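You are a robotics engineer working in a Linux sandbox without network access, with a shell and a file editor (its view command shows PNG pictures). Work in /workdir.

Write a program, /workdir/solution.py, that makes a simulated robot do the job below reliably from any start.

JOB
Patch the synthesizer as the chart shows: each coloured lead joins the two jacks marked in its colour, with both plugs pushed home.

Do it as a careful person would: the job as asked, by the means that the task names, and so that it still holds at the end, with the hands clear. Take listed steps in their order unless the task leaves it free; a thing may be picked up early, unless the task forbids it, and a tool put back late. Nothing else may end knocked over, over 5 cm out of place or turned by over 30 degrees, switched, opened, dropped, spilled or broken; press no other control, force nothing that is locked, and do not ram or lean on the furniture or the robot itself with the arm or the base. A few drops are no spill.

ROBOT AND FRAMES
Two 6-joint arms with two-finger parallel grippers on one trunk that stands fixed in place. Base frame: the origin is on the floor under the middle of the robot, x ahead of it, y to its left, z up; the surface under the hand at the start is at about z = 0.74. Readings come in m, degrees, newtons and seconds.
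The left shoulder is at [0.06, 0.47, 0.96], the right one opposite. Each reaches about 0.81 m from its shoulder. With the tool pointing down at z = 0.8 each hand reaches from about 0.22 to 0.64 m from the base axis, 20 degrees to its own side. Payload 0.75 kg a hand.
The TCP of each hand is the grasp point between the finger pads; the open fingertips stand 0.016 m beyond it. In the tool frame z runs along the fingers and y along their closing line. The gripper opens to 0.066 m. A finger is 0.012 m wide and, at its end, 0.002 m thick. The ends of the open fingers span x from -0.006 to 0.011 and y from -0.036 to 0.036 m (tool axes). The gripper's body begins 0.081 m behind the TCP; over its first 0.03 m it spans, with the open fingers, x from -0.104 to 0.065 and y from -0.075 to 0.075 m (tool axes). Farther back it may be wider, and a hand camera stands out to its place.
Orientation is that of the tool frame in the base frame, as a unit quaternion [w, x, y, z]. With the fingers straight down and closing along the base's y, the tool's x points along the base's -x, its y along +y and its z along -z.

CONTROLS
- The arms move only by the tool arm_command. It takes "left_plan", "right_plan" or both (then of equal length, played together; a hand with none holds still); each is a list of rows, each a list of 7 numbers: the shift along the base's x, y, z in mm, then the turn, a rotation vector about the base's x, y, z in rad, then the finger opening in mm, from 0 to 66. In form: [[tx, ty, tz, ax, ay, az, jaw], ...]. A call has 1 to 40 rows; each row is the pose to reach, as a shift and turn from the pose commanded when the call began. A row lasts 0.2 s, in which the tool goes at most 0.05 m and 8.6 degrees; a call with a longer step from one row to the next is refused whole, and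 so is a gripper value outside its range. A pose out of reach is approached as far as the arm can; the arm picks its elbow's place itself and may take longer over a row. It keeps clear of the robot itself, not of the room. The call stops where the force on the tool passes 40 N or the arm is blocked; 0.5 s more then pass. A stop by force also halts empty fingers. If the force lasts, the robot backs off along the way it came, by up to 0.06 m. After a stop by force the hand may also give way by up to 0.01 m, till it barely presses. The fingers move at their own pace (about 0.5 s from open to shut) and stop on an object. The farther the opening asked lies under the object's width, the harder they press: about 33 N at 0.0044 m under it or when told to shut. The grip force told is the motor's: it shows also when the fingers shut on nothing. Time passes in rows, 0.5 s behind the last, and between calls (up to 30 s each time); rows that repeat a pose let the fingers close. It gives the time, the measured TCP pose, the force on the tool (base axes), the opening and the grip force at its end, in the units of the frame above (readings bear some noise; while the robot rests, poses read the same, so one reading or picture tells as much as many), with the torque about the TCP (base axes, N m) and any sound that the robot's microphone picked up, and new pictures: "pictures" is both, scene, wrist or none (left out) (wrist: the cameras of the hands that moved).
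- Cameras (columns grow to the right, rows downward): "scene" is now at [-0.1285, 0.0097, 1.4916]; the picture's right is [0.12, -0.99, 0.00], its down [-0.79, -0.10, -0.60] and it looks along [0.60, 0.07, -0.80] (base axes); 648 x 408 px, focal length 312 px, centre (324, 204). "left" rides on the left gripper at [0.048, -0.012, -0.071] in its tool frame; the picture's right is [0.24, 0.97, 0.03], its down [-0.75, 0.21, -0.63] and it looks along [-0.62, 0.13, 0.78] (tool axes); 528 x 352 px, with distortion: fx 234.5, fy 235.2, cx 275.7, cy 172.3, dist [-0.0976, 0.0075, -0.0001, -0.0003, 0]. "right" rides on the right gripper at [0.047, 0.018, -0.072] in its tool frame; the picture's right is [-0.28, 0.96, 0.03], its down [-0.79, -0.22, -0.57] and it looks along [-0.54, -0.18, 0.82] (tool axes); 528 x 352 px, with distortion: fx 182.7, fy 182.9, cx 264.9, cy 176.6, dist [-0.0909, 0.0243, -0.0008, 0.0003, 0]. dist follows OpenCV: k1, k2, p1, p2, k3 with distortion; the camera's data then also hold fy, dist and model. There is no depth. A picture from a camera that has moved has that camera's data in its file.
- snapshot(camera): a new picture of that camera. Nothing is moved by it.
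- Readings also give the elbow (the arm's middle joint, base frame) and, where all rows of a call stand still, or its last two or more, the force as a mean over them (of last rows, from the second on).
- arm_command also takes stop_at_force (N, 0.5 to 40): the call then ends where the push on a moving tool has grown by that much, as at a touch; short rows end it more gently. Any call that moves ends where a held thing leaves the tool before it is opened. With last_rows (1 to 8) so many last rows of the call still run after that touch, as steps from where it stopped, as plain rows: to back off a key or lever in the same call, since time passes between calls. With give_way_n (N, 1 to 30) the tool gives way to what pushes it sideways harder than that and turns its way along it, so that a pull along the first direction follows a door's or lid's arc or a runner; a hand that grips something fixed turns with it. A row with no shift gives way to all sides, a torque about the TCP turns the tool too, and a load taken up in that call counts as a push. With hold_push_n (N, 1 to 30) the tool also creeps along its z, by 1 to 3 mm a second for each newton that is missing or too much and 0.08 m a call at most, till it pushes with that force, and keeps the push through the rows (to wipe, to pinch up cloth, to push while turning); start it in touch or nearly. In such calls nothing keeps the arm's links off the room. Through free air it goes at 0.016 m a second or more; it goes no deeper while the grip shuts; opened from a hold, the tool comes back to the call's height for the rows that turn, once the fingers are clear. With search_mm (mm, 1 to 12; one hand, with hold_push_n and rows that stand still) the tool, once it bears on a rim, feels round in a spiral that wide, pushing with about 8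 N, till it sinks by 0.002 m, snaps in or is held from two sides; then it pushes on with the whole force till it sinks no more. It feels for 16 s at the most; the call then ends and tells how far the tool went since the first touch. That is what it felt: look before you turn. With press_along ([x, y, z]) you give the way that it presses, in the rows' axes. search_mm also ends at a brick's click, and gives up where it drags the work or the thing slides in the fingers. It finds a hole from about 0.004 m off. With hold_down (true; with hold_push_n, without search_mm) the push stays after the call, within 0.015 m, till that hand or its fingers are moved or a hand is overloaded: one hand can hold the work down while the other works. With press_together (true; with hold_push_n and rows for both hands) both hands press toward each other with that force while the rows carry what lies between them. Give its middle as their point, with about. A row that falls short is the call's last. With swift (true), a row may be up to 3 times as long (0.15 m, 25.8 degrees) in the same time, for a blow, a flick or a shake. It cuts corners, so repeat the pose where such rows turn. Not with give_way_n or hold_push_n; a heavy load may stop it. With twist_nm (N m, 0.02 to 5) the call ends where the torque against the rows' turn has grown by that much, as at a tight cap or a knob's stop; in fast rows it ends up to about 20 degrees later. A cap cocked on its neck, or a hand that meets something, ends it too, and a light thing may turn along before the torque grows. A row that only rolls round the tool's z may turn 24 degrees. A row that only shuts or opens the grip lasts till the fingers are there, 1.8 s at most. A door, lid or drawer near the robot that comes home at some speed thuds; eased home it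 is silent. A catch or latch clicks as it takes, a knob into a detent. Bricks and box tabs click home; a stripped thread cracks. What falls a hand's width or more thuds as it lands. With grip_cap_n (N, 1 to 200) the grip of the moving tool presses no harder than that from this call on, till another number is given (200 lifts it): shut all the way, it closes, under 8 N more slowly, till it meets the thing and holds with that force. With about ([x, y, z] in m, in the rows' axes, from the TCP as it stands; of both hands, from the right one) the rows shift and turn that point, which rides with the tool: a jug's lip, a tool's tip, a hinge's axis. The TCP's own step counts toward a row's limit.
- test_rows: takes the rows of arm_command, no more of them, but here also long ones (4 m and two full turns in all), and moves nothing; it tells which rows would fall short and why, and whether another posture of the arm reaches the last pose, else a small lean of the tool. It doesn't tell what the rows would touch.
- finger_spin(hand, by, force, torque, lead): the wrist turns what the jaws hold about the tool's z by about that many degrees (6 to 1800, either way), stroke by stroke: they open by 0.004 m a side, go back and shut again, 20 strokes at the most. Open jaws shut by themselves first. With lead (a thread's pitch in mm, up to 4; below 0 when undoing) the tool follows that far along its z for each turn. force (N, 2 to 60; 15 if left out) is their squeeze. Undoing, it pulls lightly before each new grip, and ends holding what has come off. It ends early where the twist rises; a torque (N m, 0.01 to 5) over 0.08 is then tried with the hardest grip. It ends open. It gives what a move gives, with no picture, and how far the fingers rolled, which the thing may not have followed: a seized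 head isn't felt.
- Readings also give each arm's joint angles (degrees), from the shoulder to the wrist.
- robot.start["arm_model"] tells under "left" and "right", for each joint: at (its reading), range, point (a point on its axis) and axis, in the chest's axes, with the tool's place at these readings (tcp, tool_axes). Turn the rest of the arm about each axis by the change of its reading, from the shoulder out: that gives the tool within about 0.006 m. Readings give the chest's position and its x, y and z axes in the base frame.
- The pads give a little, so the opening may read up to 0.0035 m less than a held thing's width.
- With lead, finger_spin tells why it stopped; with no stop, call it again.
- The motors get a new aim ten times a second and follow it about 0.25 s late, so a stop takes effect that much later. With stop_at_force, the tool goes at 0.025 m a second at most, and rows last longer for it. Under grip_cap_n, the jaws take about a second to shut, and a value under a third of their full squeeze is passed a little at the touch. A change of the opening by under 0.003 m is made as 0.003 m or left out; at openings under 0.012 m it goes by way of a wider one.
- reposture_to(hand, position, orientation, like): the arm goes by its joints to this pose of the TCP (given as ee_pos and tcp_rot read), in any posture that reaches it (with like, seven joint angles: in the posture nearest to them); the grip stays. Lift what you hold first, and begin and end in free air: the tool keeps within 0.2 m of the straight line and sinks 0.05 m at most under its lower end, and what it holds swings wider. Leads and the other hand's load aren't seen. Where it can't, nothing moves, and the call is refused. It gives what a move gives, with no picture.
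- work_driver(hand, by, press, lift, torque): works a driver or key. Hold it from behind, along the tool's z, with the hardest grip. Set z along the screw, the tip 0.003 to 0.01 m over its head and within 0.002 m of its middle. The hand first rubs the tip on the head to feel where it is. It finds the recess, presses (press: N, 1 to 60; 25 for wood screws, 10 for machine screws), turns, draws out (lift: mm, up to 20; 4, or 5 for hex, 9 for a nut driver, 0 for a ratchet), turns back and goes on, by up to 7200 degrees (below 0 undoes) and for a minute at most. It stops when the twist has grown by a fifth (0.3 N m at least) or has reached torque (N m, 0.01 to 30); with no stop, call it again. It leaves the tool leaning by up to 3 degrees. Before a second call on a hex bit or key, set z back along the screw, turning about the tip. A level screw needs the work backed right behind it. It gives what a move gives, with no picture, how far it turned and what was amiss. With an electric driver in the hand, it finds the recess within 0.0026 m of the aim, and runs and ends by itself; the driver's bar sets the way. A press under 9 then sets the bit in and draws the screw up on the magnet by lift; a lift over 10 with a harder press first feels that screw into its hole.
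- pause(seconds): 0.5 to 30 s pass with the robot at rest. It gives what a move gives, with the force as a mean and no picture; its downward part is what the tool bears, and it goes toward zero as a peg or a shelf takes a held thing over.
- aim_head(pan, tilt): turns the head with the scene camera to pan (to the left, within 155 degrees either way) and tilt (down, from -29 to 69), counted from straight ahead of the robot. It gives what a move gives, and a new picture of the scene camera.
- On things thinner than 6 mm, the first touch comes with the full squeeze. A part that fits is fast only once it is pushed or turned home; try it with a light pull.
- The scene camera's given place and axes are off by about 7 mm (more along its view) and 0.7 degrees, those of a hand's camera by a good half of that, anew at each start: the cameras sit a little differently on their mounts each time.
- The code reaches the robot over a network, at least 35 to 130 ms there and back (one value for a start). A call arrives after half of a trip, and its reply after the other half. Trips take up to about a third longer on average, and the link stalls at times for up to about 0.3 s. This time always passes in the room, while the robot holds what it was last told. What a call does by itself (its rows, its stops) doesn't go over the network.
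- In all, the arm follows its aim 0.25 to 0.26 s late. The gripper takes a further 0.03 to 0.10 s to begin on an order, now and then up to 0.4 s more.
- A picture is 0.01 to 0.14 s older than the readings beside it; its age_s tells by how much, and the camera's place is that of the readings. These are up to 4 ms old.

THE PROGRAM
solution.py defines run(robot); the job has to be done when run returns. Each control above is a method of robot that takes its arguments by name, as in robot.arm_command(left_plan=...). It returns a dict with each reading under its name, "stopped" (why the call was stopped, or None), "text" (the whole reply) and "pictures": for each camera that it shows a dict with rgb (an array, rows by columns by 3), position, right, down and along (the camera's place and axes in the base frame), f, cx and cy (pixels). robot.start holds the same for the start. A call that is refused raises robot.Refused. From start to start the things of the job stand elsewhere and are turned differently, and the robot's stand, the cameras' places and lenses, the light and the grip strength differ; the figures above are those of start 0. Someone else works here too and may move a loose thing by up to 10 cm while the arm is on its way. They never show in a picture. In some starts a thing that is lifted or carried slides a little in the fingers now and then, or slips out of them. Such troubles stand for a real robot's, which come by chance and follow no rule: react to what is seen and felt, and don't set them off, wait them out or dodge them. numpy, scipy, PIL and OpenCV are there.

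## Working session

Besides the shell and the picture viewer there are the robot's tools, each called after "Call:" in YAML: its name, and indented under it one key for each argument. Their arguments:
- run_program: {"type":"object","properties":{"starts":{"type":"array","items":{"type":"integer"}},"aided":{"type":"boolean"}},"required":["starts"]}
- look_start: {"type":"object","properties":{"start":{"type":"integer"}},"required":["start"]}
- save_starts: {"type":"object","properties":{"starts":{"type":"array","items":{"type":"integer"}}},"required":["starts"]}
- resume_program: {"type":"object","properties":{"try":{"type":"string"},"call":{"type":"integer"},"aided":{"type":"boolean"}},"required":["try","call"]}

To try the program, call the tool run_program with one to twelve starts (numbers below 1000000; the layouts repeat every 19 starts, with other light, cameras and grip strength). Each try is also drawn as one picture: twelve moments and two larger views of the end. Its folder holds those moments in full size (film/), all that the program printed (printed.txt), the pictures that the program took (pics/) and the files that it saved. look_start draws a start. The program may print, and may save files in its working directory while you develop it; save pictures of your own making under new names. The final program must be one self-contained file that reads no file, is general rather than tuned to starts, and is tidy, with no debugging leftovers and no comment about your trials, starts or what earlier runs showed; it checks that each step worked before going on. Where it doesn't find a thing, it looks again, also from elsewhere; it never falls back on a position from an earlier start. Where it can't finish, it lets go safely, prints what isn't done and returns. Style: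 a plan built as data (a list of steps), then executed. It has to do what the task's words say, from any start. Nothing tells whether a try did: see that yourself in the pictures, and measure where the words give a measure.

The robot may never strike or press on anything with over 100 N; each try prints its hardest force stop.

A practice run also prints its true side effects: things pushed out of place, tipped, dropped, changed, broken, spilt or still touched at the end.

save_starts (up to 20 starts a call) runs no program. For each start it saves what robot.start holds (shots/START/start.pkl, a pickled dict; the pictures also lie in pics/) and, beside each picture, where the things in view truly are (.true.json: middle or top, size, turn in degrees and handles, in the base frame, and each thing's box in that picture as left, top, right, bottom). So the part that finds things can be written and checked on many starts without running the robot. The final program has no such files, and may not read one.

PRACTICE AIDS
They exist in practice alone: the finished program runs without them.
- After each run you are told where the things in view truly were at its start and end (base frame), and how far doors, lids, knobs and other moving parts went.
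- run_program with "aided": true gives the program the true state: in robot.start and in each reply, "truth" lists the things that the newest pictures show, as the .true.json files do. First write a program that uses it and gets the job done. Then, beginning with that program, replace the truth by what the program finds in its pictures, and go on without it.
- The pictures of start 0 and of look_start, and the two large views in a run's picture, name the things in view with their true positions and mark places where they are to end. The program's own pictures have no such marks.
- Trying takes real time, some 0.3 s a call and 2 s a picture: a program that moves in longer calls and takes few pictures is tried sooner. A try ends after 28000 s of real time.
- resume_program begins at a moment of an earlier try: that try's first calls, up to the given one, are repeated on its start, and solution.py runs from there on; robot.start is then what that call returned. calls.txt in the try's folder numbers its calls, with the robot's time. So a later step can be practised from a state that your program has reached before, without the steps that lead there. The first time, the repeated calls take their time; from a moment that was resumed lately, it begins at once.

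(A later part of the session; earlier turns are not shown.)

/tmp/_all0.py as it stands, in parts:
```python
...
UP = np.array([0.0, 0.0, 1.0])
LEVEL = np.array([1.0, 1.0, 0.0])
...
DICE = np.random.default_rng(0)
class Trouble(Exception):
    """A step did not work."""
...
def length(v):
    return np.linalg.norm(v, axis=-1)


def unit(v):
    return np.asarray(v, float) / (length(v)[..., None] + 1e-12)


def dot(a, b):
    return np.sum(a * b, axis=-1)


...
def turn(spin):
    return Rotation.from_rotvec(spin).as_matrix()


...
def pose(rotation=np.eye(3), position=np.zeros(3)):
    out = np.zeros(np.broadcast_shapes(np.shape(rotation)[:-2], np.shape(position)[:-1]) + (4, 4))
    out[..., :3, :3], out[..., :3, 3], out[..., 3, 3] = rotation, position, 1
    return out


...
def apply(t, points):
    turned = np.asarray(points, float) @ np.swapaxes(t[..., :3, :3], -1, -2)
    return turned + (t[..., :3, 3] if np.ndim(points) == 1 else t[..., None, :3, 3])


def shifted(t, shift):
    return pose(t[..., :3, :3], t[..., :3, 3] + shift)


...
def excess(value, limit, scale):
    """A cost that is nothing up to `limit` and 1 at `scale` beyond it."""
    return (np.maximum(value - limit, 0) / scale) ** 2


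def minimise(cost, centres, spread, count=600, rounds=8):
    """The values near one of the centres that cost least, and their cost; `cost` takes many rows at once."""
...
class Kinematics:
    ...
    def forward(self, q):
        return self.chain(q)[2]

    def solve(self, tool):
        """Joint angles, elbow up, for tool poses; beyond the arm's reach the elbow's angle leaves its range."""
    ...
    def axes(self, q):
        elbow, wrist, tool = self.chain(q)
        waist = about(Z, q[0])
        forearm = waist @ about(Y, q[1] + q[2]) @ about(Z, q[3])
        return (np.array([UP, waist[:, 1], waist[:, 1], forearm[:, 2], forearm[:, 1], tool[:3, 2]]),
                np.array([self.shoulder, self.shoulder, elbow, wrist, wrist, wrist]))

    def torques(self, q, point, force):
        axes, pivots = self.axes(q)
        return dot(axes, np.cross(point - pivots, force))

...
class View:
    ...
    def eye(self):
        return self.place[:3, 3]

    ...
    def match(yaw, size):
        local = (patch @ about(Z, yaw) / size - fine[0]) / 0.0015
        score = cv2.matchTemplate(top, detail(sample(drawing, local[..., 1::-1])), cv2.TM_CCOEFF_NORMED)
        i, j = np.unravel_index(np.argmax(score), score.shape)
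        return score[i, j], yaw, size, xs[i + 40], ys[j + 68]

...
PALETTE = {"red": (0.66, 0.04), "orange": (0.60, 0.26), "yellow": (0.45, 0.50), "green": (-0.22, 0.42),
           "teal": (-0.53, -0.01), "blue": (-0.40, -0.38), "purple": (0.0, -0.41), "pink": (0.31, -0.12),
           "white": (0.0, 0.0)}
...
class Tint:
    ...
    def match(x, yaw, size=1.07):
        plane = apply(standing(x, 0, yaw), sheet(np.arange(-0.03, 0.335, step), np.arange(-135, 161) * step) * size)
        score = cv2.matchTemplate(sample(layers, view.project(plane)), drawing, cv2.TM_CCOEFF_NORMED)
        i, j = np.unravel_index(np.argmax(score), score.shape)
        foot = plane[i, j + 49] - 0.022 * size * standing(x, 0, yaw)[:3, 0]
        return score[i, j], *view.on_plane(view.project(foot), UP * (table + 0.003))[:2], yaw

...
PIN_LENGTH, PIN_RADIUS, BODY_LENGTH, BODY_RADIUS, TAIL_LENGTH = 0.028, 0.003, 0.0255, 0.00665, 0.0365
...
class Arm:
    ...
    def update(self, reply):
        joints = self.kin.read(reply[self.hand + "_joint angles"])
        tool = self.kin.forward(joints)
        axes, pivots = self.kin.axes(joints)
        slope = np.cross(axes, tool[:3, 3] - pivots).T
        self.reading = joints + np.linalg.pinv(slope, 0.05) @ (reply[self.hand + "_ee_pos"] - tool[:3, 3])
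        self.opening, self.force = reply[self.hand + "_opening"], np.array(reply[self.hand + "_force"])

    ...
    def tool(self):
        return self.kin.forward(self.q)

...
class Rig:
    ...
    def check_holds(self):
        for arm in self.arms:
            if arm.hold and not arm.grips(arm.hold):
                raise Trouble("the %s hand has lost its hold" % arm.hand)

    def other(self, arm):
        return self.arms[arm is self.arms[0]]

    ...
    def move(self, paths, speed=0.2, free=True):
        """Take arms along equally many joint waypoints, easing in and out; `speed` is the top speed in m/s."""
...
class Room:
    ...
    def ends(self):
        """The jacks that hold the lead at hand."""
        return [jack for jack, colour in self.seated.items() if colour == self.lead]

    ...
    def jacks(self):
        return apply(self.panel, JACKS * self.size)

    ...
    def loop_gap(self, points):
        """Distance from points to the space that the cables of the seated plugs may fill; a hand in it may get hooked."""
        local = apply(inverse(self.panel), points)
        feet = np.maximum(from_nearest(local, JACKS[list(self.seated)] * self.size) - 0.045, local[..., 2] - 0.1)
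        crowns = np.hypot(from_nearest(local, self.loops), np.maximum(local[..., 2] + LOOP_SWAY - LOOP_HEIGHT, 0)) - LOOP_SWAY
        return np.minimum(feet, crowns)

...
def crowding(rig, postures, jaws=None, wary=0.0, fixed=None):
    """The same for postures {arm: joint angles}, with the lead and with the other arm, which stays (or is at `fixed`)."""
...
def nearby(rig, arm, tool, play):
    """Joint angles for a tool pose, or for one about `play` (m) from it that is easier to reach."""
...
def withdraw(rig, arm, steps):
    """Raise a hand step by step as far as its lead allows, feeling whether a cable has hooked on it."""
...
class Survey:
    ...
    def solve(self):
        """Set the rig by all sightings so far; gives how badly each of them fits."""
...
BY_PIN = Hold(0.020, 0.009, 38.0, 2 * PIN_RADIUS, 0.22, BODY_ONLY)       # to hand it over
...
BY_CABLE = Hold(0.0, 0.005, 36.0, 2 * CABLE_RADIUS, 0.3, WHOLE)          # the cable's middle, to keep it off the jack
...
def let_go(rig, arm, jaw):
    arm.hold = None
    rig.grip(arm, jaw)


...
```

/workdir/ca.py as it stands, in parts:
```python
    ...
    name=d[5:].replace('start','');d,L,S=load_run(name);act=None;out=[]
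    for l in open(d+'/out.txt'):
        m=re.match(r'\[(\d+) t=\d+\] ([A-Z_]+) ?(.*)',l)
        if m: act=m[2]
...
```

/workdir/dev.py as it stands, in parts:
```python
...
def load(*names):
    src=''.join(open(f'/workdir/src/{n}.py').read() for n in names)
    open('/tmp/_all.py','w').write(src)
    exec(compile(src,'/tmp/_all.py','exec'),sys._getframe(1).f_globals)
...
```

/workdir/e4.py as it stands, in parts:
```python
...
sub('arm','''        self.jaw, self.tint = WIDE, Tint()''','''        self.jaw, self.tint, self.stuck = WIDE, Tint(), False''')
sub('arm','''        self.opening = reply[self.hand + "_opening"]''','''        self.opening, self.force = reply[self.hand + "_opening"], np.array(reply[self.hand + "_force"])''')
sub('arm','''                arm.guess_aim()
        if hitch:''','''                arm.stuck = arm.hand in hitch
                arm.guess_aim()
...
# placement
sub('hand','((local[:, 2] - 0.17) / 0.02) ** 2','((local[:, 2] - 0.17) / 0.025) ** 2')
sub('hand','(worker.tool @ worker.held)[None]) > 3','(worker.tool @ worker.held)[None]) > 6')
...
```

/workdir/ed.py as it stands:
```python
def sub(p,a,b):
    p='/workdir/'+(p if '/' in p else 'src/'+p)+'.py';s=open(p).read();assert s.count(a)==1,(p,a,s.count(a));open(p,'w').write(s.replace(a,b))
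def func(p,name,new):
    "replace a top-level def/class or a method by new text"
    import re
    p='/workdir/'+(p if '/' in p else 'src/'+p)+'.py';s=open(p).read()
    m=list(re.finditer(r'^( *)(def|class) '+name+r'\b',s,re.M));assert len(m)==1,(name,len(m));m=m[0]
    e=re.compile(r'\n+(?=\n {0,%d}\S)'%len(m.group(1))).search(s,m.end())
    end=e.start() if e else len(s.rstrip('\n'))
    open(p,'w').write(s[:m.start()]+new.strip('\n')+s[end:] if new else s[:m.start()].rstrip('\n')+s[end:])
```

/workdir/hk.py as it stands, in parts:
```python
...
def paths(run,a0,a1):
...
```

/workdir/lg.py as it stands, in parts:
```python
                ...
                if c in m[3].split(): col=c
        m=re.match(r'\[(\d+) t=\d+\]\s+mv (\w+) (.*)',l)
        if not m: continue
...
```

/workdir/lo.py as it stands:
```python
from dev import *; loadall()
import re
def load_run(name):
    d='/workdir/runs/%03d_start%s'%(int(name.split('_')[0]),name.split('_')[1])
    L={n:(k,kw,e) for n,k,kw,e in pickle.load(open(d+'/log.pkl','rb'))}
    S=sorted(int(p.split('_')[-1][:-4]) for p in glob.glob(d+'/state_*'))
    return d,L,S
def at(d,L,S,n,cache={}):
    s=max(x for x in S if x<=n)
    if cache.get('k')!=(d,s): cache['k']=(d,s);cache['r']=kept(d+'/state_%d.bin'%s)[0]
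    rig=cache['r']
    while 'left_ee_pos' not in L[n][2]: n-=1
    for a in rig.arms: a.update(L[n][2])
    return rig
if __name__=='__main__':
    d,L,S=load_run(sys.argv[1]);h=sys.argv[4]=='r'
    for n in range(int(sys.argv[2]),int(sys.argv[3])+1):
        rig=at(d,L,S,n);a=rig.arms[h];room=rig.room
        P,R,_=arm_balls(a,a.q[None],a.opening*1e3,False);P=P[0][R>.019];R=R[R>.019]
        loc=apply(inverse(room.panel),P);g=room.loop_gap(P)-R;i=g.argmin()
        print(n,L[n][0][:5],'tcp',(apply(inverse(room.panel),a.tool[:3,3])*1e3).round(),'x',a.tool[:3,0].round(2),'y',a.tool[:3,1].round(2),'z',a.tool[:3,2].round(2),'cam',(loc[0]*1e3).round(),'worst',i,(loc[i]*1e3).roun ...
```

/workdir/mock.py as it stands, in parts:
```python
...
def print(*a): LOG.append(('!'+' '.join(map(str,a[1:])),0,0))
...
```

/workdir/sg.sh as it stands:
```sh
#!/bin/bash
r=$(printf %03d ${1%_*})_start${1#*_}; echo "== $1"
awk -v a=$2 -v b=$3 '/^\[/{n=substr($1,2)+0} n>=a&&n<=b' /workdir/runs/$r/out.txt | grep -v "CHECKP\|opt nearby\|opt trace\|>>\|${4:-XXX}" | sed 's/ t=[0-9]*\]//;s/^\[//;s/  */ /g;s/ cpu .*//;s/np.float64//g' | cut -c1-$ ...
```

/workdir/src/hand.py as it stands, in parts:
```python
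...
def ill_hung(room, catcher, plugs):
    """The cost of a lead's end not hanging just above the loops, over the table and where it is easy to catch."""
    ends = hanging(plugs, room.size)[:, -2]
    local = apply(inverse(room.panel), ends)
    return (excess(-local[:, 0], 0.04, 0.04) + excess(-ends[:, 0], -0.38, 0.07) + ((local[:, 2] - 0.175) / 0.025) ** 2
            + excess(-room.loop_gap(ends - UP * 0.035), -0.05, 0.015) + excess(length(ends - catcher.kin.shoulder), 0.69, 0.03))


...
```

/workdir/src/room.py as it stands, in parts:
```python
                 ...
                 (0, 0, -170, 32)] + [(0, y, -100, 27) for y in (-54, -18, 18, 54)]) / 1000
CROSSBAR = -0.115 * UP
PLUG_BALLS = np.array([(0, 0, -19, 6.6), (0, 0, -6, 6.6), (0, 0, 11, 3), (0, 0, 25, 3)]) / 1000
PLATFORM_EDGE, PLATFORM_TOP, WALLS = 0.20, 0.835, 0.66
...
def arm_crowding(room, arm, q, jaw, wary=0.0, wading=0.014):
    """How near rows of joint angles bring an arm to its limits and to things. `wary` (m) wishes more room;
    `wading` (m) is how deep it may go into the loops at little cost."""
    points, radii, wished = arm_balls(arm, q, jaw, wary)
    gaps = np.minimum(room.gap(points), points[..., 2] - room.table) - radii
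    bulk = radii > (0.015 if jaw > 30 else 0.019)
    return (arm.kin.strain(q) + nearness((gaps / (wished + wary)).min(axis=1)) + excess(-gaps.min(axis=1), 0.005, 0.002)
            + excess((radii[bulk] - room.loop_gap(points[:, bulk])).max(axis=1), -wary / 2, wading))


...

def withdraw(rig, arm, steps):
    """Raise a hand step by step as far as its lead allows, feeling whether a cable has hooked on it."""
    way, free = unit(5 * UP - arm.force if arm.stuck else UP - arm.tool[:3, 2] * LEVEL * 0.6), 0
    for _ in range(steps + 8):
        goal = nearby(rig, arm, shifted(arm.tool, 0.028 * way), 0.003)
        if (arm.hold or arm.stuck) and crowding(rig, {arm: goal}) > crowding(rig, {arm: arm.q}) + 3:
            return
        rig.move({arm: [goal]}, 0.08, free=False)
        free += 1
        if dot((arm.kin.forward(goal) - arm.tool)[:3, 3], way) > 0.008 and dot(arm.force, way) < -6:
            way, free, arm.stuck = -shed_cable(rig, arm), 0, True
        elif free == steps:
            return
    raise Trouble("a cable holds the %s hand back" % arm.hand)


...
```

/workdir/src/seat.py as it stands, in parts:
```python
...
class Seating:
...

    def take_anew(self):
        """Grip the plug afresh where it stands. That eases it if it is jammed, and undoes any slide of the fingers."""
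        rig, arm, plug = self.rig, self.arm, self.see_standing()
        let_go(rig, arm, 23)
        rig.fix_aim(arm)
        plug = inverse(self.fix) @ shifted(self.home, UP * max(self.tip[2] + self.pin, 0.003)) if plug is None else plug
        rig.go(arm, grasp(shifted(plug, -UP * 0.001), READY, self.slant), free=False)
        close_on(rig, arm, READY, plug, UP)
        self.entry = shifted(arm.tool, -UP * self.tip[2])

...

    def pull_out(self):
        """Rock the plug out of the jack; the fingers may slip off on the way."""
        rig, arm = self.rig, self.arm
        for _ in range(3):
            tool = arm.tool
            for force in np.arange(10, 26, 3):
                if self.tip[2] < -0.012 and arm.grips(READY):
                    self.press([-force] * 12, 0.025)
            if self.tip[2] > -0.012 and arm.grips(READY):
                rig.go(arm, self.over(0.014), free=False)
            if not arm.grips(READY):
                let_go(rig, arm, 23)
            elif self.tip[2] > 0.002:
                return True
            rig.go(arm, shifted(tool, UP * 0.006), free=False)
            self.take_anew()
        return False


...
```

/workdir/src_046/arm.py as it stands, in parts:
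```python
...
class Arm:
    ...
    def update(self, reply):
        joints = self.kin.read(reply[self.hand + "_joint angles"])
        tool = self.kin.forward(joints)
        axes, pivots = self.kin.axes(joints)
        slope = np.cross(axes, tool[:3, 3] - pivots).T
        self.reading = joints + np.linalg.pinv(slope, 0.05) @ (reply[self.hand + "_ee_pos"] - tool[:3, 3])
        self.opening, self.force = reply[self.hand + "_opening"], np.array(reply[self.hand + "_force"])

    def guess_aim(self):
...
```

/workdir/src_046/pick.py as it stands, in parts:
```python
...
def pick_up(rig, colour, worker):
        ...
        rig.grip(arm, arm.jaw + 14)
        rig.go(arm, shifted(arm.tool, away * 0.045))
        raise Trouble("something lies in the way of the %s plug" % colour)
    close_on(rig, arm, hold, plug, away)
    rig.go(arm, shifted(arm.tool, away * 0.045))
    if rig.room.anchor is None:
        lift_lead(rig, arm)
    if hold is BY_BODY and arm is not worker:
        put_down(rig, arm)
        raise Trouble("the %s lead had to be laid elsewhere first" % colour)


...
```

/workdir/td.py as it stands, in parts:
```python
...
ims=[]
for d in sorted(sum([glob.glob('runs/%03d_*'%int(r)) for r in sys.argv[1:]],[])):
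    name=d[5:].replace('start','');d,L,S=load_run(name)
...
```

```bash
cd /workdir && cat > id_.py <<'E'
from lo import *
import __main__,lo; __main__.__dict__.update({k:v for k,v in lo.__dict__.items() if not k.startswith('__')})
def tau(a,e):
    ax,pv=a.kin.axes(a.q);return a.kin.torques(a.q,a.tool[:3,3],np.array(e[a.hand+'_force']))+ax@e[a.hand+'_moment']
if sys.argv[1]=='noise':
  for name in ('46_142','46_144','46_99','46_140'):
    d,L,S=load_run(name);T=[[],[]];rig=at(d,L,S,S[0])
    for l in open(d+'/out.txt'):
        m=re.match(r'\[(\d+) t=\d+\]\s+mv follow',l)
        if m and int(m[1])>S[0]:
            for i,a in enumerate(rig.arms): a.update(L[int(m[1])][2]);T[i].append(tau(a,L[int(m[1])][2]))
    for t in T: print(name,np.percentile(t,[2,50,98],axis=0).T.round(2).tolist())
else:
  HOOKS=dict(cam=(.04,0,-.085),box=(-.07,0,-.115),barp=(0,.065,-.115),barm=(0,-.065,-.115),fing=(0,0,-.01))
  sig=np.array([.3,1.8,1.3,.12,.14,.08])
  for spec in sys.argv[1:]:
    name,n=spec[:-1].split(':');n=int(n);d,L,S=load_run(name)
    try: rig=at(d,L,S,n)
    except Exception as x: print(spec,repr(x));continue
    a=rig.arms[spec[-1]=='r'];room=rig.room;t=tau(a,L[n][2]);out=[];free=[]
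    for k,h in HOOKS.items():
        p=apply(a.tool,np.array(h)+[0,a.mount[1,3]*(k=='cam'),0])
        J=np.array([a.kin.torques(a.q,p,u) for u in np.eye(3)]).T/sig[:,None];f=np.linalg.solve(J.T@J+np.eye(3)/400,J.T@(t/sig));free.append((length(J@f-t/sig)**2,k,f.round()))
        for c in set(room.seated.values()):
            ft=room.jacks[[j for j in room.seated if room.seated[j]==c]]+UP*.04
            u=unit(unit(ft-p).sum(axis=0));m=J@u;T=max(m@(t/sig)/(m@m),0);ln=length(ft-p).mean()
            out.append((length(m*T-t/sig)**2,k,c,T,ln,u))
    print(spec,'null %.0f'%length(t/sig)**2,' | '.join('%s %.0f %s'%(k,r,f) for r,k,f in sorted(free)[:2]),'||',' | '.join('%s %s %.0f T%.0f d%.0f'%(k,c,r,T,ln*1e3) for r,k,c,T,ln,u in sorted(out,key=lambda o:o[0])[:2]))
E
python id_.py noise; python id_.py 33_3:514l 36_30:2038l 36_32:1019l 36_34:1389l 38_61:334l 38_64:1205r 38_70:812r 38_71:273l 38_72:925r 38_72:1099r 38_74:800r 38_74:952r 45_120:1218r 45_120:1219r 45_120:958r 45_127:755r 46_140:693l 46_140:694l 46_142:1321r 46_142:1346r 46_142:1348r 46_142:1351r 46_142:1352r 46_142:1353r 46_142:1356r 46_144:1147r 46_144:1148r 46_144:1149r 46_144:1339r 46_144:1340r 46_99:1004l 46_99:1005l 46_99:1006l
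```

```text
46_142 [[-0.87, 0.05, 1.03], [-1.92, 0.13, 2.52], [-2.95, -0.16, 3.18], [-0.42, -0.01, 0.36], [-2.27, -0.08, 2.6], [-0.12, 0.01, 0.12]]
46_142 [[-1.49, 0.03, 2.17], [-2.37, -0.27, 2.7], [-3.37, -0.35, 3.39], [-0.5, -0.07, 0.54], [-2.29, 0.2, 2.66], [-0.12, -0.01, 0.12]]
46_144 [[-0.77, -0.05, 1.18], [-1.81, 0.04, 2.03], [-2.55, 0.11, 2.75], [-0.41, -0.05, 0.42], [-1.99, -0.04, 2.23], [-0.14, -0.05, 0.14]]
46_144 [[-1.7, 0.11, 1.47], [-2.63, -0.09, 2.77], [-2.86, -0.44, 3.17], [-0.55, -0.05, 0.46], [-2.06, 0.16, 2.61], [-0.13, -0.02, 0.15]]
46_99 [[-1.45, -0.07, 1.17], [-1.88, -0.2, 1.94], [-3.15, -1.05, 3.23], [-0.48, -0.05, 0.44], [-2.46, -0.23, 2.51], [-0.14, -0.0, 0.16]]
46_99 [[-1.12, 0.14, 1.75], [-2.18, -0.12, 2.89], [-3.32, -0.55, 3.66], [-0.52, -0.06, 0.46], [-2.46, -0.01, 2.64], [-0.13, -0.01, 0.09]]
46_140 [[-1.23, -0.03, 1.0], [-1.97, 0.04, 2.24], [-3.03, -0.66, 3.02], [-0.4, 0.01, 0.55], [-2.61, -0.24, 2.12], [-0.14, -0.01, 0.14]]
46_140 [[-1.55, 0.09, 1.88], [-2.2, -0.1, 3.14], [-3.05, -0.64, 2.96], [-0.48, -0.02, 0.5], [-2.29, 0.08, 2.45], [-0.16, -0.02, 0.11]]
33_3:514l ValueError('max() iterable argument is empty')
36_30:2038l null 466 fing 2 [  3.  -9. -17.] | barp 66 [  5. -14. -17.] || fing purple 9 T20 d211 | fing teal 17 T16 d207
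36_32:1019l null 602 fing 6 [ 13. -16. -24.] | box 130 [  8. -14. -24.] || barm green 474 T17 d107 | barm teal 480 T17 d90
36_34:1389l null 408 fing 2 [  5.  -7. -19.] | barp 46 [  7. -10. -19.] || fing purple 52 T14 d259 | fing teal 53 T13 d248
38_61:334l null 508 fing 1 [  5. -11. -23.] | cam 78 [  3. -14. -37.] || box white 317 T15 d369 | barp white 370 T14 d381
38_64:1205r null 1079 fing 0 [  9.  36. -13.] | barm 31 [ 10.  38. -17.] || barm yellow 798 T25 d345 | barm orange 816 T24 d351
38_70:812r null 106 fing 1 [  8.   9. -10.] | box 10 [  8.   9. -11.] || fing green 15 T12 d158 | box green 21 T14 d284
38_71:273l null 104 fing 0 [ 10. -15. -18.] | barp 9 [  8.  -8. -13.] || box white 38 T19 d391 | barp white 40 T11 d417
38_72:925r null 54 fing 1 [ 5.  9. -8.] | box 3 [ 4.  7. -7.] || box blue 4 T10 d231 | box green 8 T10 d254
38_72:1099r null 795 fing 5 [ 18.  25. -23.] | barp 18 [ 17.  23. -24.] || barp orange 143 T38 d259 | barp green 317 T31 d218
38_74:800r null 230 fing 1 [ 6.  8. -8.] | barm 6 [  8.  14. -11.] || fing blue 35 T10 d131 | barm blue 44 T16 d228
38_74:952r null 212 fing 0 [  8.  15. -14.] | barm 35 [  7.  13. -11.] || barm green 115 T12 d271 | barm blue 118 T11 d243
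45_120:1218r null 337 fing 21 [ -7. -10. -10.] | barp 25 [-11. -15.  -6.] || fing purple 57 T17 d149 | fing teal 68 T18 d144
45_120:1219r null 836 fing 17 [-12. -16. -12.] | barp 65 [-20. -25.  -6.] || fing purple 102 T24 d150 | fing teal 129 T25 d145
45_120:958r null 308 fing 2 [ -8. -11.  -6.] | cam 18 [-14. -21.  -8.] || barm pink 196 T17 d237 | barm white 200 T14 d247
45_127:755r null 32 fing 0 [ 3.  3. -8.] | cam 1 [ 3.  2. -8.] || fing blue 2 T7 d165 | cam teal 3 T7 d251
46_140:693l null 976 cam 36 [ 26. -16. -19.] | fing 39 [ 23. -15. -21.] || barm pink 327 T41 d219 | barm teal 344 T36 d207
46_140:694l null 331 cam 8 [ 15. -11.  -9.] | fing 11 [ 13.  -9. -10.] || barm pink 130 T23 d235 | barm teal 139 T20 d222
46_142:1321r null 204 fing 0 [ -9. -15.   1.] | cam 0 [-10. -17.   1.] || fing teal 19 T9 d106 | fing purple 21 T9 d123
46_142:1346r null 99 cam 0 [ -5. -11.  -0.] | fing 1 [ -4. -10.   0.] || fing purple 9 T6 d120 | fing teal 10 T5 d101
46_142:1348r null 12 cam 0 [-0. -3.  0.] | fing 1 [-0. -3.  0.] || cam white 1 T2 d165 | cam pink 1 T2 d142
46_142:1351r null 196 fing 0 [10. 17. -4.] | barm 24 [11. 17. -9.] || barm red 30 T23 d239 | barm orange 46 T22 d220
46_142:1352r null 189 fing 1 [12. 17. -5.] | barm 25 [13. 15. -9.] || barm red 64 T20 d260 | barm orange 87 T18 d240
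46_142:1353r null 302 fing 2 [15. 23. -9.] | barm 42 [ 16.  21. -13.] || fing red 96 T43 d163 | barm red 138 T19 d279
46_142:1356r null 998 fing 17 [ -7. -15. -14.] | cam 108 [-12. -23. -17.] || fing purple 108 T23 d119 | fing teal 114 T26 d112
46_144:1147r null 266 fing 1 [ 8.  9. -6.] | barp 6 [ 10.  11. -10.] || barp orange 26 T13 d248 | cam orange 29 T14 d190
46_144:1148r null 2137 fing 3 [22. 26. -7.] | cam 8 [28. 35. -8.] || cam orange 379 T36 d226 | fing orange 512 T23 d162
46_144:1149r null 1502 fing 2 [19. 27. -6.] | cam 4 [24. 35. -9.] || cam orange 319 T33 d239 | fing orange 466 T22 d169
46_144:1339r null 757 barm 1 [ 13.  30. -16.] | fing 11 [ 13.  26. -15.] || barm yellow 124 T34 d270 | barm orange 155 T33 d277
46_144:1340r null 932 fing 11 [ 10.  29. -11.] | barm 15 [ 11.  34. -16.] || barm yellow 325 T32 d317 | barm orange 354 T31 d323
46_99:1004l null 217 fing 0 [  9. -10.  -3.] | cam 19 [ 11. -12.  -3.] || cam teal 153 T20 d100 | cam purple 172 T10 d112
46_99:1005l null 399 fing 3 [ 13. -13.  -5.] | cam 52 [ 15. -16.  -7.] || cam teal 255 T30 d119 | cam purple 307 T15 d130
46_99:1006l null 3173 fing 1 [ 30. -23.  -9.] | barp 311 [ 53. -46.  -1.] || fing purple 119 T40 d138 | fing teal 386 T34 d132
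```

```bash
cd /workdir && cat > mo.py <<'E'
from lo import *
import __main__,lo; __main__.__dict__.update({k:v for k,v in lo.__dict__.items() if not k.startswith('__')})
rows=[]
for d in sorted(sum([glob.glob('runs/%03d_*'%int(r)) for r in sys.argv[2:]],[])):
    name=d[5:].replace('start','');d,L,S=load_run(name)
    if not S: continue
    rig=at(d,L,S,S[0]);act=None;col=None;mine=[]
    for l in open(d+'/out.txt'):
        m=re.match(r'\[(\d+) t=\d+\] ([A-Z_]+) ?(.*)',l)
        if m:
            act=m[2]
            for c in PALETTE:
                if c in m[3].split(): col=c
        m=re.match(r'\[(\d+) t=\d+\]\s+mv (\w+) (.*)',l)
        if m and act and m[2] not in('brush','pull_out','take_anew','pick_up','put_down'):
            e=L[int(m[1])][2]
            for a in rig.arms:
                if a.hand[0] not in m[3].split(): continue
                a.update(e);M=np.array(e[a.hand+'_moment'])@a.tool[:3,:3];t=a.kin.torques(a.q,a.tool[:3,3],a.force)
                mine.append((name[1:],int(m[1]),act,col,m[2],a.hand[0],M,t))
    rows+=mine;print(name,*[np.percentile([length(r[6]) for r in mine if r[5]==h],[50,90,98]).round(2) for h in 'lr'],end=' ')
print();print(np.percentile([r[6] for r in rows],[1,16,50,84,99],axis=0).T.round(2).tolist(),np.percentile([r[7] for r in rows],[1,16,50,84,99],axis=0).T.round(2).tolist())
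pickle.dump(rows,open('/tmp/mo.pkl','wb'))
for r in rows:
    if length(r[6])>float(sys.argv[1]): print(*r[:6],r[6].round(2))
E
python mo.py 0.42 45 46
```

```text
045_120 [0.13 0.17 0.2 ] [0.13 0.17 0.2 ] 045_122 [0.12 0.16 0.18] [0.14 0.2  0.22] 045_126 [0.12 0.16 0.18] [0.13 0.17 0.21] 045_127 [0.12 0.16 0.19] [0.13 0.18 0.21] 045_129 [0.14 0.18 0.2 ] [0.12 0.17 0.19] 045_131 [0.15 0.19 0.22] [0.12 0.17 0.19] 045_132 [0.13 0.17 0.19] [0.13 0.18 0.2 ] 045_96 [0.13 0.17 0.21] [0.13 0.18 0.21] 045_97 [0.13 0.18 0.2 ] [0.12 0.16 0.18] 045_98 [0.12 0.16 0.19] [0.14 0.18 0.2 ] 045_99 [0.14 0.18 0.22] [0.12 0.17 0.19] 046_133 [0.13 0.17 0.2 ] [0.13 0.18 0.21] 046_138 [0.13 0.18 0.2 ] [0.13 0.17 0.2 ] 046_139 [0.13 0.17 0.2 ] [0.12 0.17 0.2 ] 046_140 [0.12 0.17 0.21] [0.12 0.17 0.2 ] 046_142 [0.13 0.17 0.2 ] [0.13 0.17 0.23] 046_143 [0.13 0.18 0.21] [0.14 0.19 0.22] 046_144 [0.13 0.17 0.2 ] [0.13 0.18 0.22] 046_146 [0.12 0.16 0.19] [0.13 0.17 0.21] 046_147 [0.14 0.18 0.2 ] [0.12 0.16 0.19] 046_149 [0.12 0.16 0.18] [0.14 0.18 0.21] 046_151 [0.13 0.17 0.2 ] [0.14 0.18 0.2 ] 046_99 [0.14 0.18 0.21] [0.12 0.16 0.19] 
[[-0.15, -0.08, -0.0, 0.07, 0.14], [-0.14, -0.1, -0.01, 0.11, 0.18], [-0.14, -0.07, -0.0, 0.07, 0.14]] [[-1.69, -0.57, -0.02, 0.59, 1.9], [-2.33, -1.24, 0.29, 1.77, 3.09], [-3.66, -2.31, -0.52, 2.36, 3.68], [-0.61, -0.25, -0.02, 0.24, 0.56], [-2.86, -1.69, -0.12, 1.64, 2.98], [-0.0, -0.0, 0.0, 0.0, 0.0]]
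45_120 1218 TAKE_CABLE orange follow r [-0.07  0.26 -0.33]
45_129 1323 HAND_OVER red take l [ 0.23 -0.51 -0.05]
46_140 693 HAND_OVER teal follow l [-0.34 -0.27  0.42]
46_142 1353 LAY_CABLE red lay_cable r [ 0.03 -0.5  -0.03]
46_142 1355 RECOVER red withdraw r [ 0.17 -0.87 -0.02]
46_142 1356 RECOVER red withdraw r [ 0.1  -1.19 -0.14]
46_144 1148 PLUG_IN yellow follow r [ 0.18 -0.75 -0.1 ]
46_144 1340 PLUG_IN red follow r [-0.35 -0.18  0.26]
46_147 623 SHOW_PLUG white follow l [ 0.22 -0.05  0.42]
46_147 852 PICK_UP pink follow r [-0.12 -0.43  0.25]
46_99 1006 SHED_CABLE green shed_cable l [-0.91  0.21 -0.09]
```

```bash
cd /workdir && python - <<'E'
import pickle,numpy as np
for r in pickle.load(open('/tmp/mo.pkl','rb')):
    if .28<np.linalg.norm(r[6])<=.42: print(*r[:6],r[6].round(2))
E
cat > id_.py <<'E'
from lo import *
import __main__,lo; __main__.__dict__.update({k:v for k,v in lo.__dict__.items() if not k.startswith('__')})
HOOKS=dict(cam=(.04,0,-.085),box=(-.07,0,-.115),barp=(0,.065,-.115),barm=(0,-.065,-.115),fing=(0,0,-.015))
for spec in sys.argv[1:]:
    name,n=spec[:-1].split(':');n=int(n);d,L,S=load_run(name);rig=at(d,L,S,n)
    a=rig.arms[spec[-1]=='r'];room=rig.room;out=[];free=[]
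    def meas(f,m): return np.r_[a.kin.torques(a.q,a.tool[:3,3],f)[:3]/[.8,1.5,2.3],np.array(m)/.13]
    M=np.array(L[n][2][a.hand+'_moment']);t=meas(a.force,M)
    for k,h in HOOKS.items():
        p=apply(a.tool,np.array(h)+[0,a.mount[1,3]*(k=='cam'),0])
        J=np.array([meas(u,np.cross(p-a.tool[:3,3],u)) for u in np.eye(3)]).T;f=np.linalg.solve(J.T@J+np.eye(3)/400,J.T@t);free.append((length(J@f-t)**2,k,f.round()))
        for c in set(room.seated.values()):
            ft=room.jacks[[j for j in room.seated if room.seated[j]==c]]+UP*.04
            u=unit(unit(ft-p).sum(axis=0));m=J@u;T=max(m@t/(m@m),0);ln=length(ft-p).mean()
            out.append((length(m*T-t)**2+((ln-.15)/.02)**2,k,c,T,ln,u))
    print(spec,'M',(M@a.tool[:3,:3]).round(2),'null %.0f'%length(t)**2,' | '.join('%s %.0f %s'%(k,r,f.astype(int)) for r,k,f in sorted(free)[:2]),'||',' | '.join('%s %s %.0f T%.0f d%.0f'%(k,c,r,T,ln*1e3) for r,k,c,T,ln,u in sorted(out,key=lambda o:o[0])[:2]))
E
python id_.py 36_30:2038l 36_32:1019l 36_34:1389l 38_64:1205r 38_70:812r 38_72:925r 38_72:1099r 38_74:800r 38_74:952r 45_120:1218r 45_120:1219r 45_120:958r 45_127:755r 46_140:693l 46_140:694l 46_142:1346r 46_142:1351r 46_142:1352r 46_142:1353r 46_142:1356r 46_144:1147r 46_144:1148r 46_144:1339r 46_99:1004l 46_99:1005l 46_99:1006l | tr -s ' '
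```

```text
45_120 1219 RECOVER orange withdraw r [ 0.01  0.11 -0.3 ]
46_133 1042 PLUG_IN orange follow r [ 0.01  0.18 -0.22]
46_140 694 RECOVER teal withdraw l [-0.17 -0.17  0.23]
46_144 1149 RECOVER yellow withdraw r [ 0.   -0.34 -0.11]
46_144 1339 PLUG_IN red follow r [-0.11 -0.25  0.26]
46_151 419 HAND_OVER purple take l [ 0.03 -0.37 -0.  ]
46_99 1005 PLUG_IN green withdraw l [-0.17 -0.25  0.07]
36_30:2038l M [ 0.03 -0.04 0.12] null 39 fing 4 [ 0 -5 -15] | barp 15 [ 10 -10 -13] || fing blue 8 T15 d186 | fing green 8 T16 d189
36_32:1019l M [0.35 0.17 0.07] null 63 barp 5 [ -2 1 -15] | fing 9 [ 6 -11 -19] || cam green 61 T4 d108 | barp teal 63 T2 d167
36_34:1389l M [-0.04 -0.1 0.12] null 28 fing 2 [ 3 -4 -18] | barp 5 [ 11 -8 -16] || fing yellow 11 T17 d206 | fing red 12 T17 d210
38_64:1205r M [-0.05 -0.02 0.01] null 59 barm 3 [ 5 23 -14] | fing 5 [ 2 18 -12] || fing blue 67 T3 d215 | fing green 74 T3 d232
38_70:812r M [-0. 0.06 0.08] null 19 box 1 [ 5 5 -10] | fing 2 [ 6 7 -10] || fing purple 3 T10 d147 | fing green 3 T11 d162
38_72:925r M [-0.13 0.1 -0.08] null 9 box 2 [ 4 3 -6] | fing 3 [ 3 4 -6] || fing green 4 T13 d147 | fing teal 7 T9 d109
38_72:1099r M [ 0.09 -0.26 -0.17] null 68 barp 3 [ 11 16 -20] | fing 10 [ 6 6 -17] || barp purple 36 T11 d183 | barp pink 37 T8 d167
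38_74:800r M [-0.06 -0.06 -0.06] null 8 fing 1 [ 0 -1 -6] | cam 5 [-2 -2 -3] || fing teal 3 T7 d132 | fing purple 3 T7 d130
38_74:952r M [-0.11 0.02 -0.04] null 28 box 2 [ 4 5 -12] | fing 3 [ 4 6 -12] || fing blue 15 T7 d154 | fing green 17 T8 d176
45_120:1218r M [-0.07 0.26 -0.33] null 22 box 11 [ 2 4 -7] | fing 15 [ 1 0 -6] || fing purple 15 T6 d151 | fing orange 15 T7 d154
45_120:1219r M [ 0.01 0.11 -0.3 ] null 32 box 9 [ 2 4 -10] | fing 11 [-3 -4 -9] || fing purple 11 T10 d152 | fing orange 12 T10 d147
45_120:958r M [ 0.03 -0.08 -0.13] null 10 fing 1 [-4 -6 -7] | cam 2 [ 1 2 -7] || fing blue 4 T8 d159 | fing purple 5 T6 d161
45_127:755r M [ 0.03 -0.15 0.01] null 12 cam 0 [ 2 3 -8] | fing 1 [-1 -4 -8] || fing blue 4 T10 d170 | fing purple 5 T8 d170
46_140:693l M [-0.34 -0.27 0.42] null 71 barm 7 [ 7 -1 -16] | box 27 [ -3 4 -13] || barm blue 19 T13 d195 | barm purple 22 T17 d208
46_140:694l M [-0.17 -0.17 0.23] null 16 barm 2 [ 3 0 -7] | box 7 [-2 2 -6] || barm blue 11 T7 d205 | cam blue 11 T5 d163
46_142:1346r M [-0.04 -0.08 -0.07] null 4 fing 0 [-2 -7 0] | barp 0 [ 2 0 -1] || fing pink 1 T3 d150 | cam white 1 T2 d145
46_142:1351r M [-0.08 -0.05 -0.03] null 3 barm 1 [ 1 3 -2] | fing 2 [ 2 4 -2] || barm blue 2 T2 d144 | barm teal 2 T1 d140
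46_142:1352r M [-0.14 -0.19 -0.06] null 9 cam 2 [ 2 1 -3] | barp 2 [ 1 -1 -3] || cam blue 2 T4 d140 | cam purple 3 T3 d153
46_142:1353r M [ 0.03 -0.5 -0.03] null 33 cam 3 [ 3 5 -8] | box 7 [-2 0 -7] || cam blue 8 T10 d148 | cam green 12 T11 d177
46_142:1356r M [ 0.1 -1.19 -0.14] null 181 cam 5 [ 7 7 -19] | barp 17 [ 3 -1 -17] || cam blue 10 T22 d160 | cam green 19 T25 d185
46_144:1147r M [ 0.06 -0.11 -0.09] null 18 fing 2 [ 4 -2 -4] | barp 6 [ 5 6 -7] || fing teal 3 T6 d153 | fing orange 3 T7 d149
46_144:1148r M [ 0.18 -0.75 -0.1 ] null 112 barm 28 [ 5 -14 6] | fing 43 [ 4 -19 2] || fing teal 52 T11 d144 | fing purple 53 T12 d154
46_144:1339r M [-0.11 -0.25 0.26] null 31 barm 5 [ 9 14 -10] | fing 10 [ 4 8 -12] || fing yellow 18 T14 d154 | barm blue 18 T8 d195
46_99:1004l M [-0.07 -0.12 -0.04] null 2 cam 1 [ 0 -1 -2] | barp 1 [-1 0 0] || barp blue 1 T1 d155 | cam pink 2 T1 d140
46_99:1005l M [-0.17 -0.25 0.07] null 10 barm 2 [ 0 0 -3] | cam 2 [ 1 -2 -4] || barm purple 3 T4 d157 | barm blue 4 T4 d153
46_99:1006l M [-0.91 0.21 -0.09] null 101 cam 23 [ 2 13 5] | barp 29 [3 6 7] || fing teal 88 T12 d133 | fing blue 91 T11 d104
```

```bash
cd /workdir && python - <<'E'
from ed import *
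sub('hand','((local[:, 2] - 0.175) / 0.025) ** 2','((local[:, 2] - 0.17) / 0.02) ** 2')
sub('hand','-0.05, 0.015) + excess(length(ends','-0.045, 0.02) + excess(length(ends')
sub('room','''            + excess((radii[bulk] - room.loop_gap(points[:, bulk])).max(axis=1), -wary / 2, wading))''',
'''            + 8 * np.log1p(excess((radii[bulk] - room.loop_gap(points[:, bulk])).max(axis=1), -wary / 2, wading) / 8))''')
sub('room','CROSSBAR = -0.115 * UP\n','''# Where on a hand a loop can hook, and the way on which it slides off: fingers, camera, housing, the crossbar's ends.
HOOKS = np.array([[(0, 0, -0.015), (0, 0, 1)], [(0.04, 0, -0.085), (1, 0, 0)], [(-0.07, 0, -0.115), (-1, 0, 0)],
                  [(0, 0.065, -0.115), (0, 1, 0)], [(0, -0.065, -0.115), (0, -1, 0)]])
''')
func('room','follow','''def held_back(arm, goal, most):
    """Whether something twists a hand that should be free, or keeps it more than `most` (m) from its goal."""
    return length((arm.kin.forward(goal) - arm.tool)[:3, 3]) > most or length(arm.moment) > 0.33


def follow(rig, paths, speed):
    """Move along paths. A hand that sets out from among the loops stops on its way, to feel whether one has hooked on it."""
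    stops = set()
    for arm, path in paths.items():
        hooks = apply(arm.kin.forward(np.vstack([arm.q, path])), HOOKS[:, 0])
        gone = (length(hooks[1:] - hooks[0]) * (rig.room.loop_gap(hooks[0]) < 0.05)).max(axis=1)
        stops |= {np.argmax(gone > way) + 1 for way in (0.05, 0.1, 0.15, 0.2) if gone.max() > way + 0.03} | {len(path)}
    for first, last in zip([0] + sorted(stops), sorted(stops)):
        rig.move({arm: path[first:last] for arm, path in paths.items()}, speed)
        rig.check_holds()
        for arm, path in paths.items():
            arm.stuck = held_back(arm, path[last - 1], 0.02 if arm.hold is BY_CABLE else 0.012)
            if arm.stuck:
                raise Trouble("something holds the %s arm back" % arm.hand)
''')
func('room','shed_cable','''def find_hook(room, arm):
    """Which hook of a hand, pulled at from the foot of which lead, best explains the force and torque on it."""
    def felt(force, moment):
        return np.r_[arm.kin.torques(arm.q, arm.tool[:3, 3], force)[:3] / [0.8, 1.5, 2.3], moment / 0.13]

    def misfit(choice):
        place = apply(arm.tool, HOOKS[choice[0], 0])
        pull = choice[1] - place
        pattern, reading = unit(felt(pull, np.cross(place - arm.tool[:3, 3], pull))), felt(arm.force, arm.moment)
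        return (((length(pull) - 0.16) / 0.025) ** 2 - max(dot(pattern, reading), 0) ** 2 + 3 * DICE.random()
                + excess(unit(pull) @ arm.tool[:3, :3] @ HOOKS[choice[0], 1], 0.8, 0.1))

    feet = [room.jacks[[jack for jack in room.seated if room.seated[jack] == colour]].mean(axis=0) + UP * TAIL_LENGTH
            for colour in room.seated.values()]
    return min([(hook, foot) for hook in range(len(HOOKS)) for foot in feet], key=misfit)


def shed_cable(rig, arm):
    """Ease the cable that pulls at a hand and point its hook at its foot. Gives the way on which the hand then comes free."""
    hook, foot = find_hook(rig.room, arm)
    if hook == 0 and arm.hold is BY_PIN and rig.other(arm).hold:
        let_go(rig, arm, BY_PIN.jaw)    # the fingers may have shut round it
    tool = arm.tool
    place, outward = apply(tool, HOOKS[hook, 0]), tool[:3, :3] @ HOOKS[hook, 1]

    def postures(v):
        return arm.kin.solve(pose(turn(v[..., :3]), place + v[..., 3:]) @ shifted(tool, -place))

    def cost(v):
        pulls = foot - place - v[:, 3:]
        return (sum(crowding(rig, {arm: postures(v * share)}, wary=0.01) for share in (0.5, 1)) / 2
                + 30 * (1 - dot(turn(v[:, :3]) @ outward, unit(pulls))) + 3 * length(unit(pulls) + UP) ** 2
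                + ((length(pulls) - length(foot - place) + 0.02) / 0.005) ** 2 + 1.5 * length(postures(v) - arm.q) ** 2)

    values = minimise(cost, np.zeros(6), [0.5, 0.5, 0.5, 0.04, 0.04, 0.04], 800, 14)[0]
    rig.move({arm: postures(np.outer([0, 0.25, 0.5, 0.75, 1], values))}, 0.08, free=False)
    return unit(place + values[3:] - foot)
''')
func('room','withdraw','''def withdraw(rig, arm, steps):
    """Raise a hand step by step as far as its lead allows, feeling whether a cable has hooked on it."""
    way, free = unit(UP - arm.tool[:3, 2] * LEVEL * 0.6), 0
    for _ in range(steps + 12):
        if arm.stuck and rig.room.seated:
            way, free, steps = shed_cable(rig, arm), 0, max(steps, 3)
        goal = nearby(rig, arm, shifted(arm.tool, 0.028 * way), 0.003)
        if (arm.hold or arm.stuck) and crowding(rig, {arm: goal}) > crowding(rig, {arm: arm.q}) + 3:
            return
        rig.move({arm: [goal]}, 0.08, free=False)
        arm.stuck, free = held_back(arm, goal, 0.0085), free + 1
        if free == steps and not arm.stuck:
            return
    raise Trouble("a cable holds the %s hand back" % arm.hand)
''')
sub('arm','''        self.opening, self.force = reply[self.hand + "_opening"], np.array(reply[self.hand + "_force"])
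''','''        self.opening = reply[self.hand + "_opening"]
        self.force, self.moment = np.array(reply[self.hand + "_force"]), np.array(reply[self.hand + "_moment"])
''')
E
grep -n "stuck" src/*.py | cut -c1-150; W=190 ./sg.sh 45_120 957 964 | cut -c1-190
```

```text
src/arm.py:18:        self.jaw, self.tint, self.stuck = WIDE, Tint(), False
src/arm.py:155:                arm.stuck = arm.hand in hitch
src/plan.py:56:        if arm.tool[2, 3] < rig.room.panel[2, 3] + 0.12 or arm.stuck:
src/plan.py:58:        arm.aim_known, arm.stuck = arm.aim_known and not arm.stuck, False
src/room.py:219:            arm.stuck = held_back(arm, path[last - 1], 0.02 if arm.hold is BY_CABLE else 0.012)
src/room.py:220:            if arm.stuck:
src/room.py:312:        if arm.stuck and rig.room.seated:
src/room.py:315:        if (arm.hold or arm.stuck) and crowding(rig, {arm: goal}) > crowding(rig, {arm: arm.q}) + 3:
src/room.py:318:        arm.stuck, free = held_back(arm, goal, 0.0085), free + 1
src/room.py:319:        if free == steps and not arm.stuck:
== 45_120
957 mv withdraw r 358 -31 937 e 2.7 -0.1 -0.6 F 8 10 -3 o 36.1
958 mv withdraw r 365 -32 959 e 5.7 -2.1 -5.9 F -7 -11 -6 o 36.1
959 PICK_UP green left
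Trouble: a move was stopped: stopped in row 5 (right hand): the force on the tool passed its limit at 40 N (the readings are from after the stop); the commanded pose is now the measured one
960 RECOVER
962 mv withdraw r 412 -66 1000 e 6.6 -2.2 18.3 F -12 -13 -6 o 35.9
963 mv withdraw r 432 -61 1032 e 5.6 -1.8 15.7 F 13 13 5 o 35.9
964 PICK_UP green left
```

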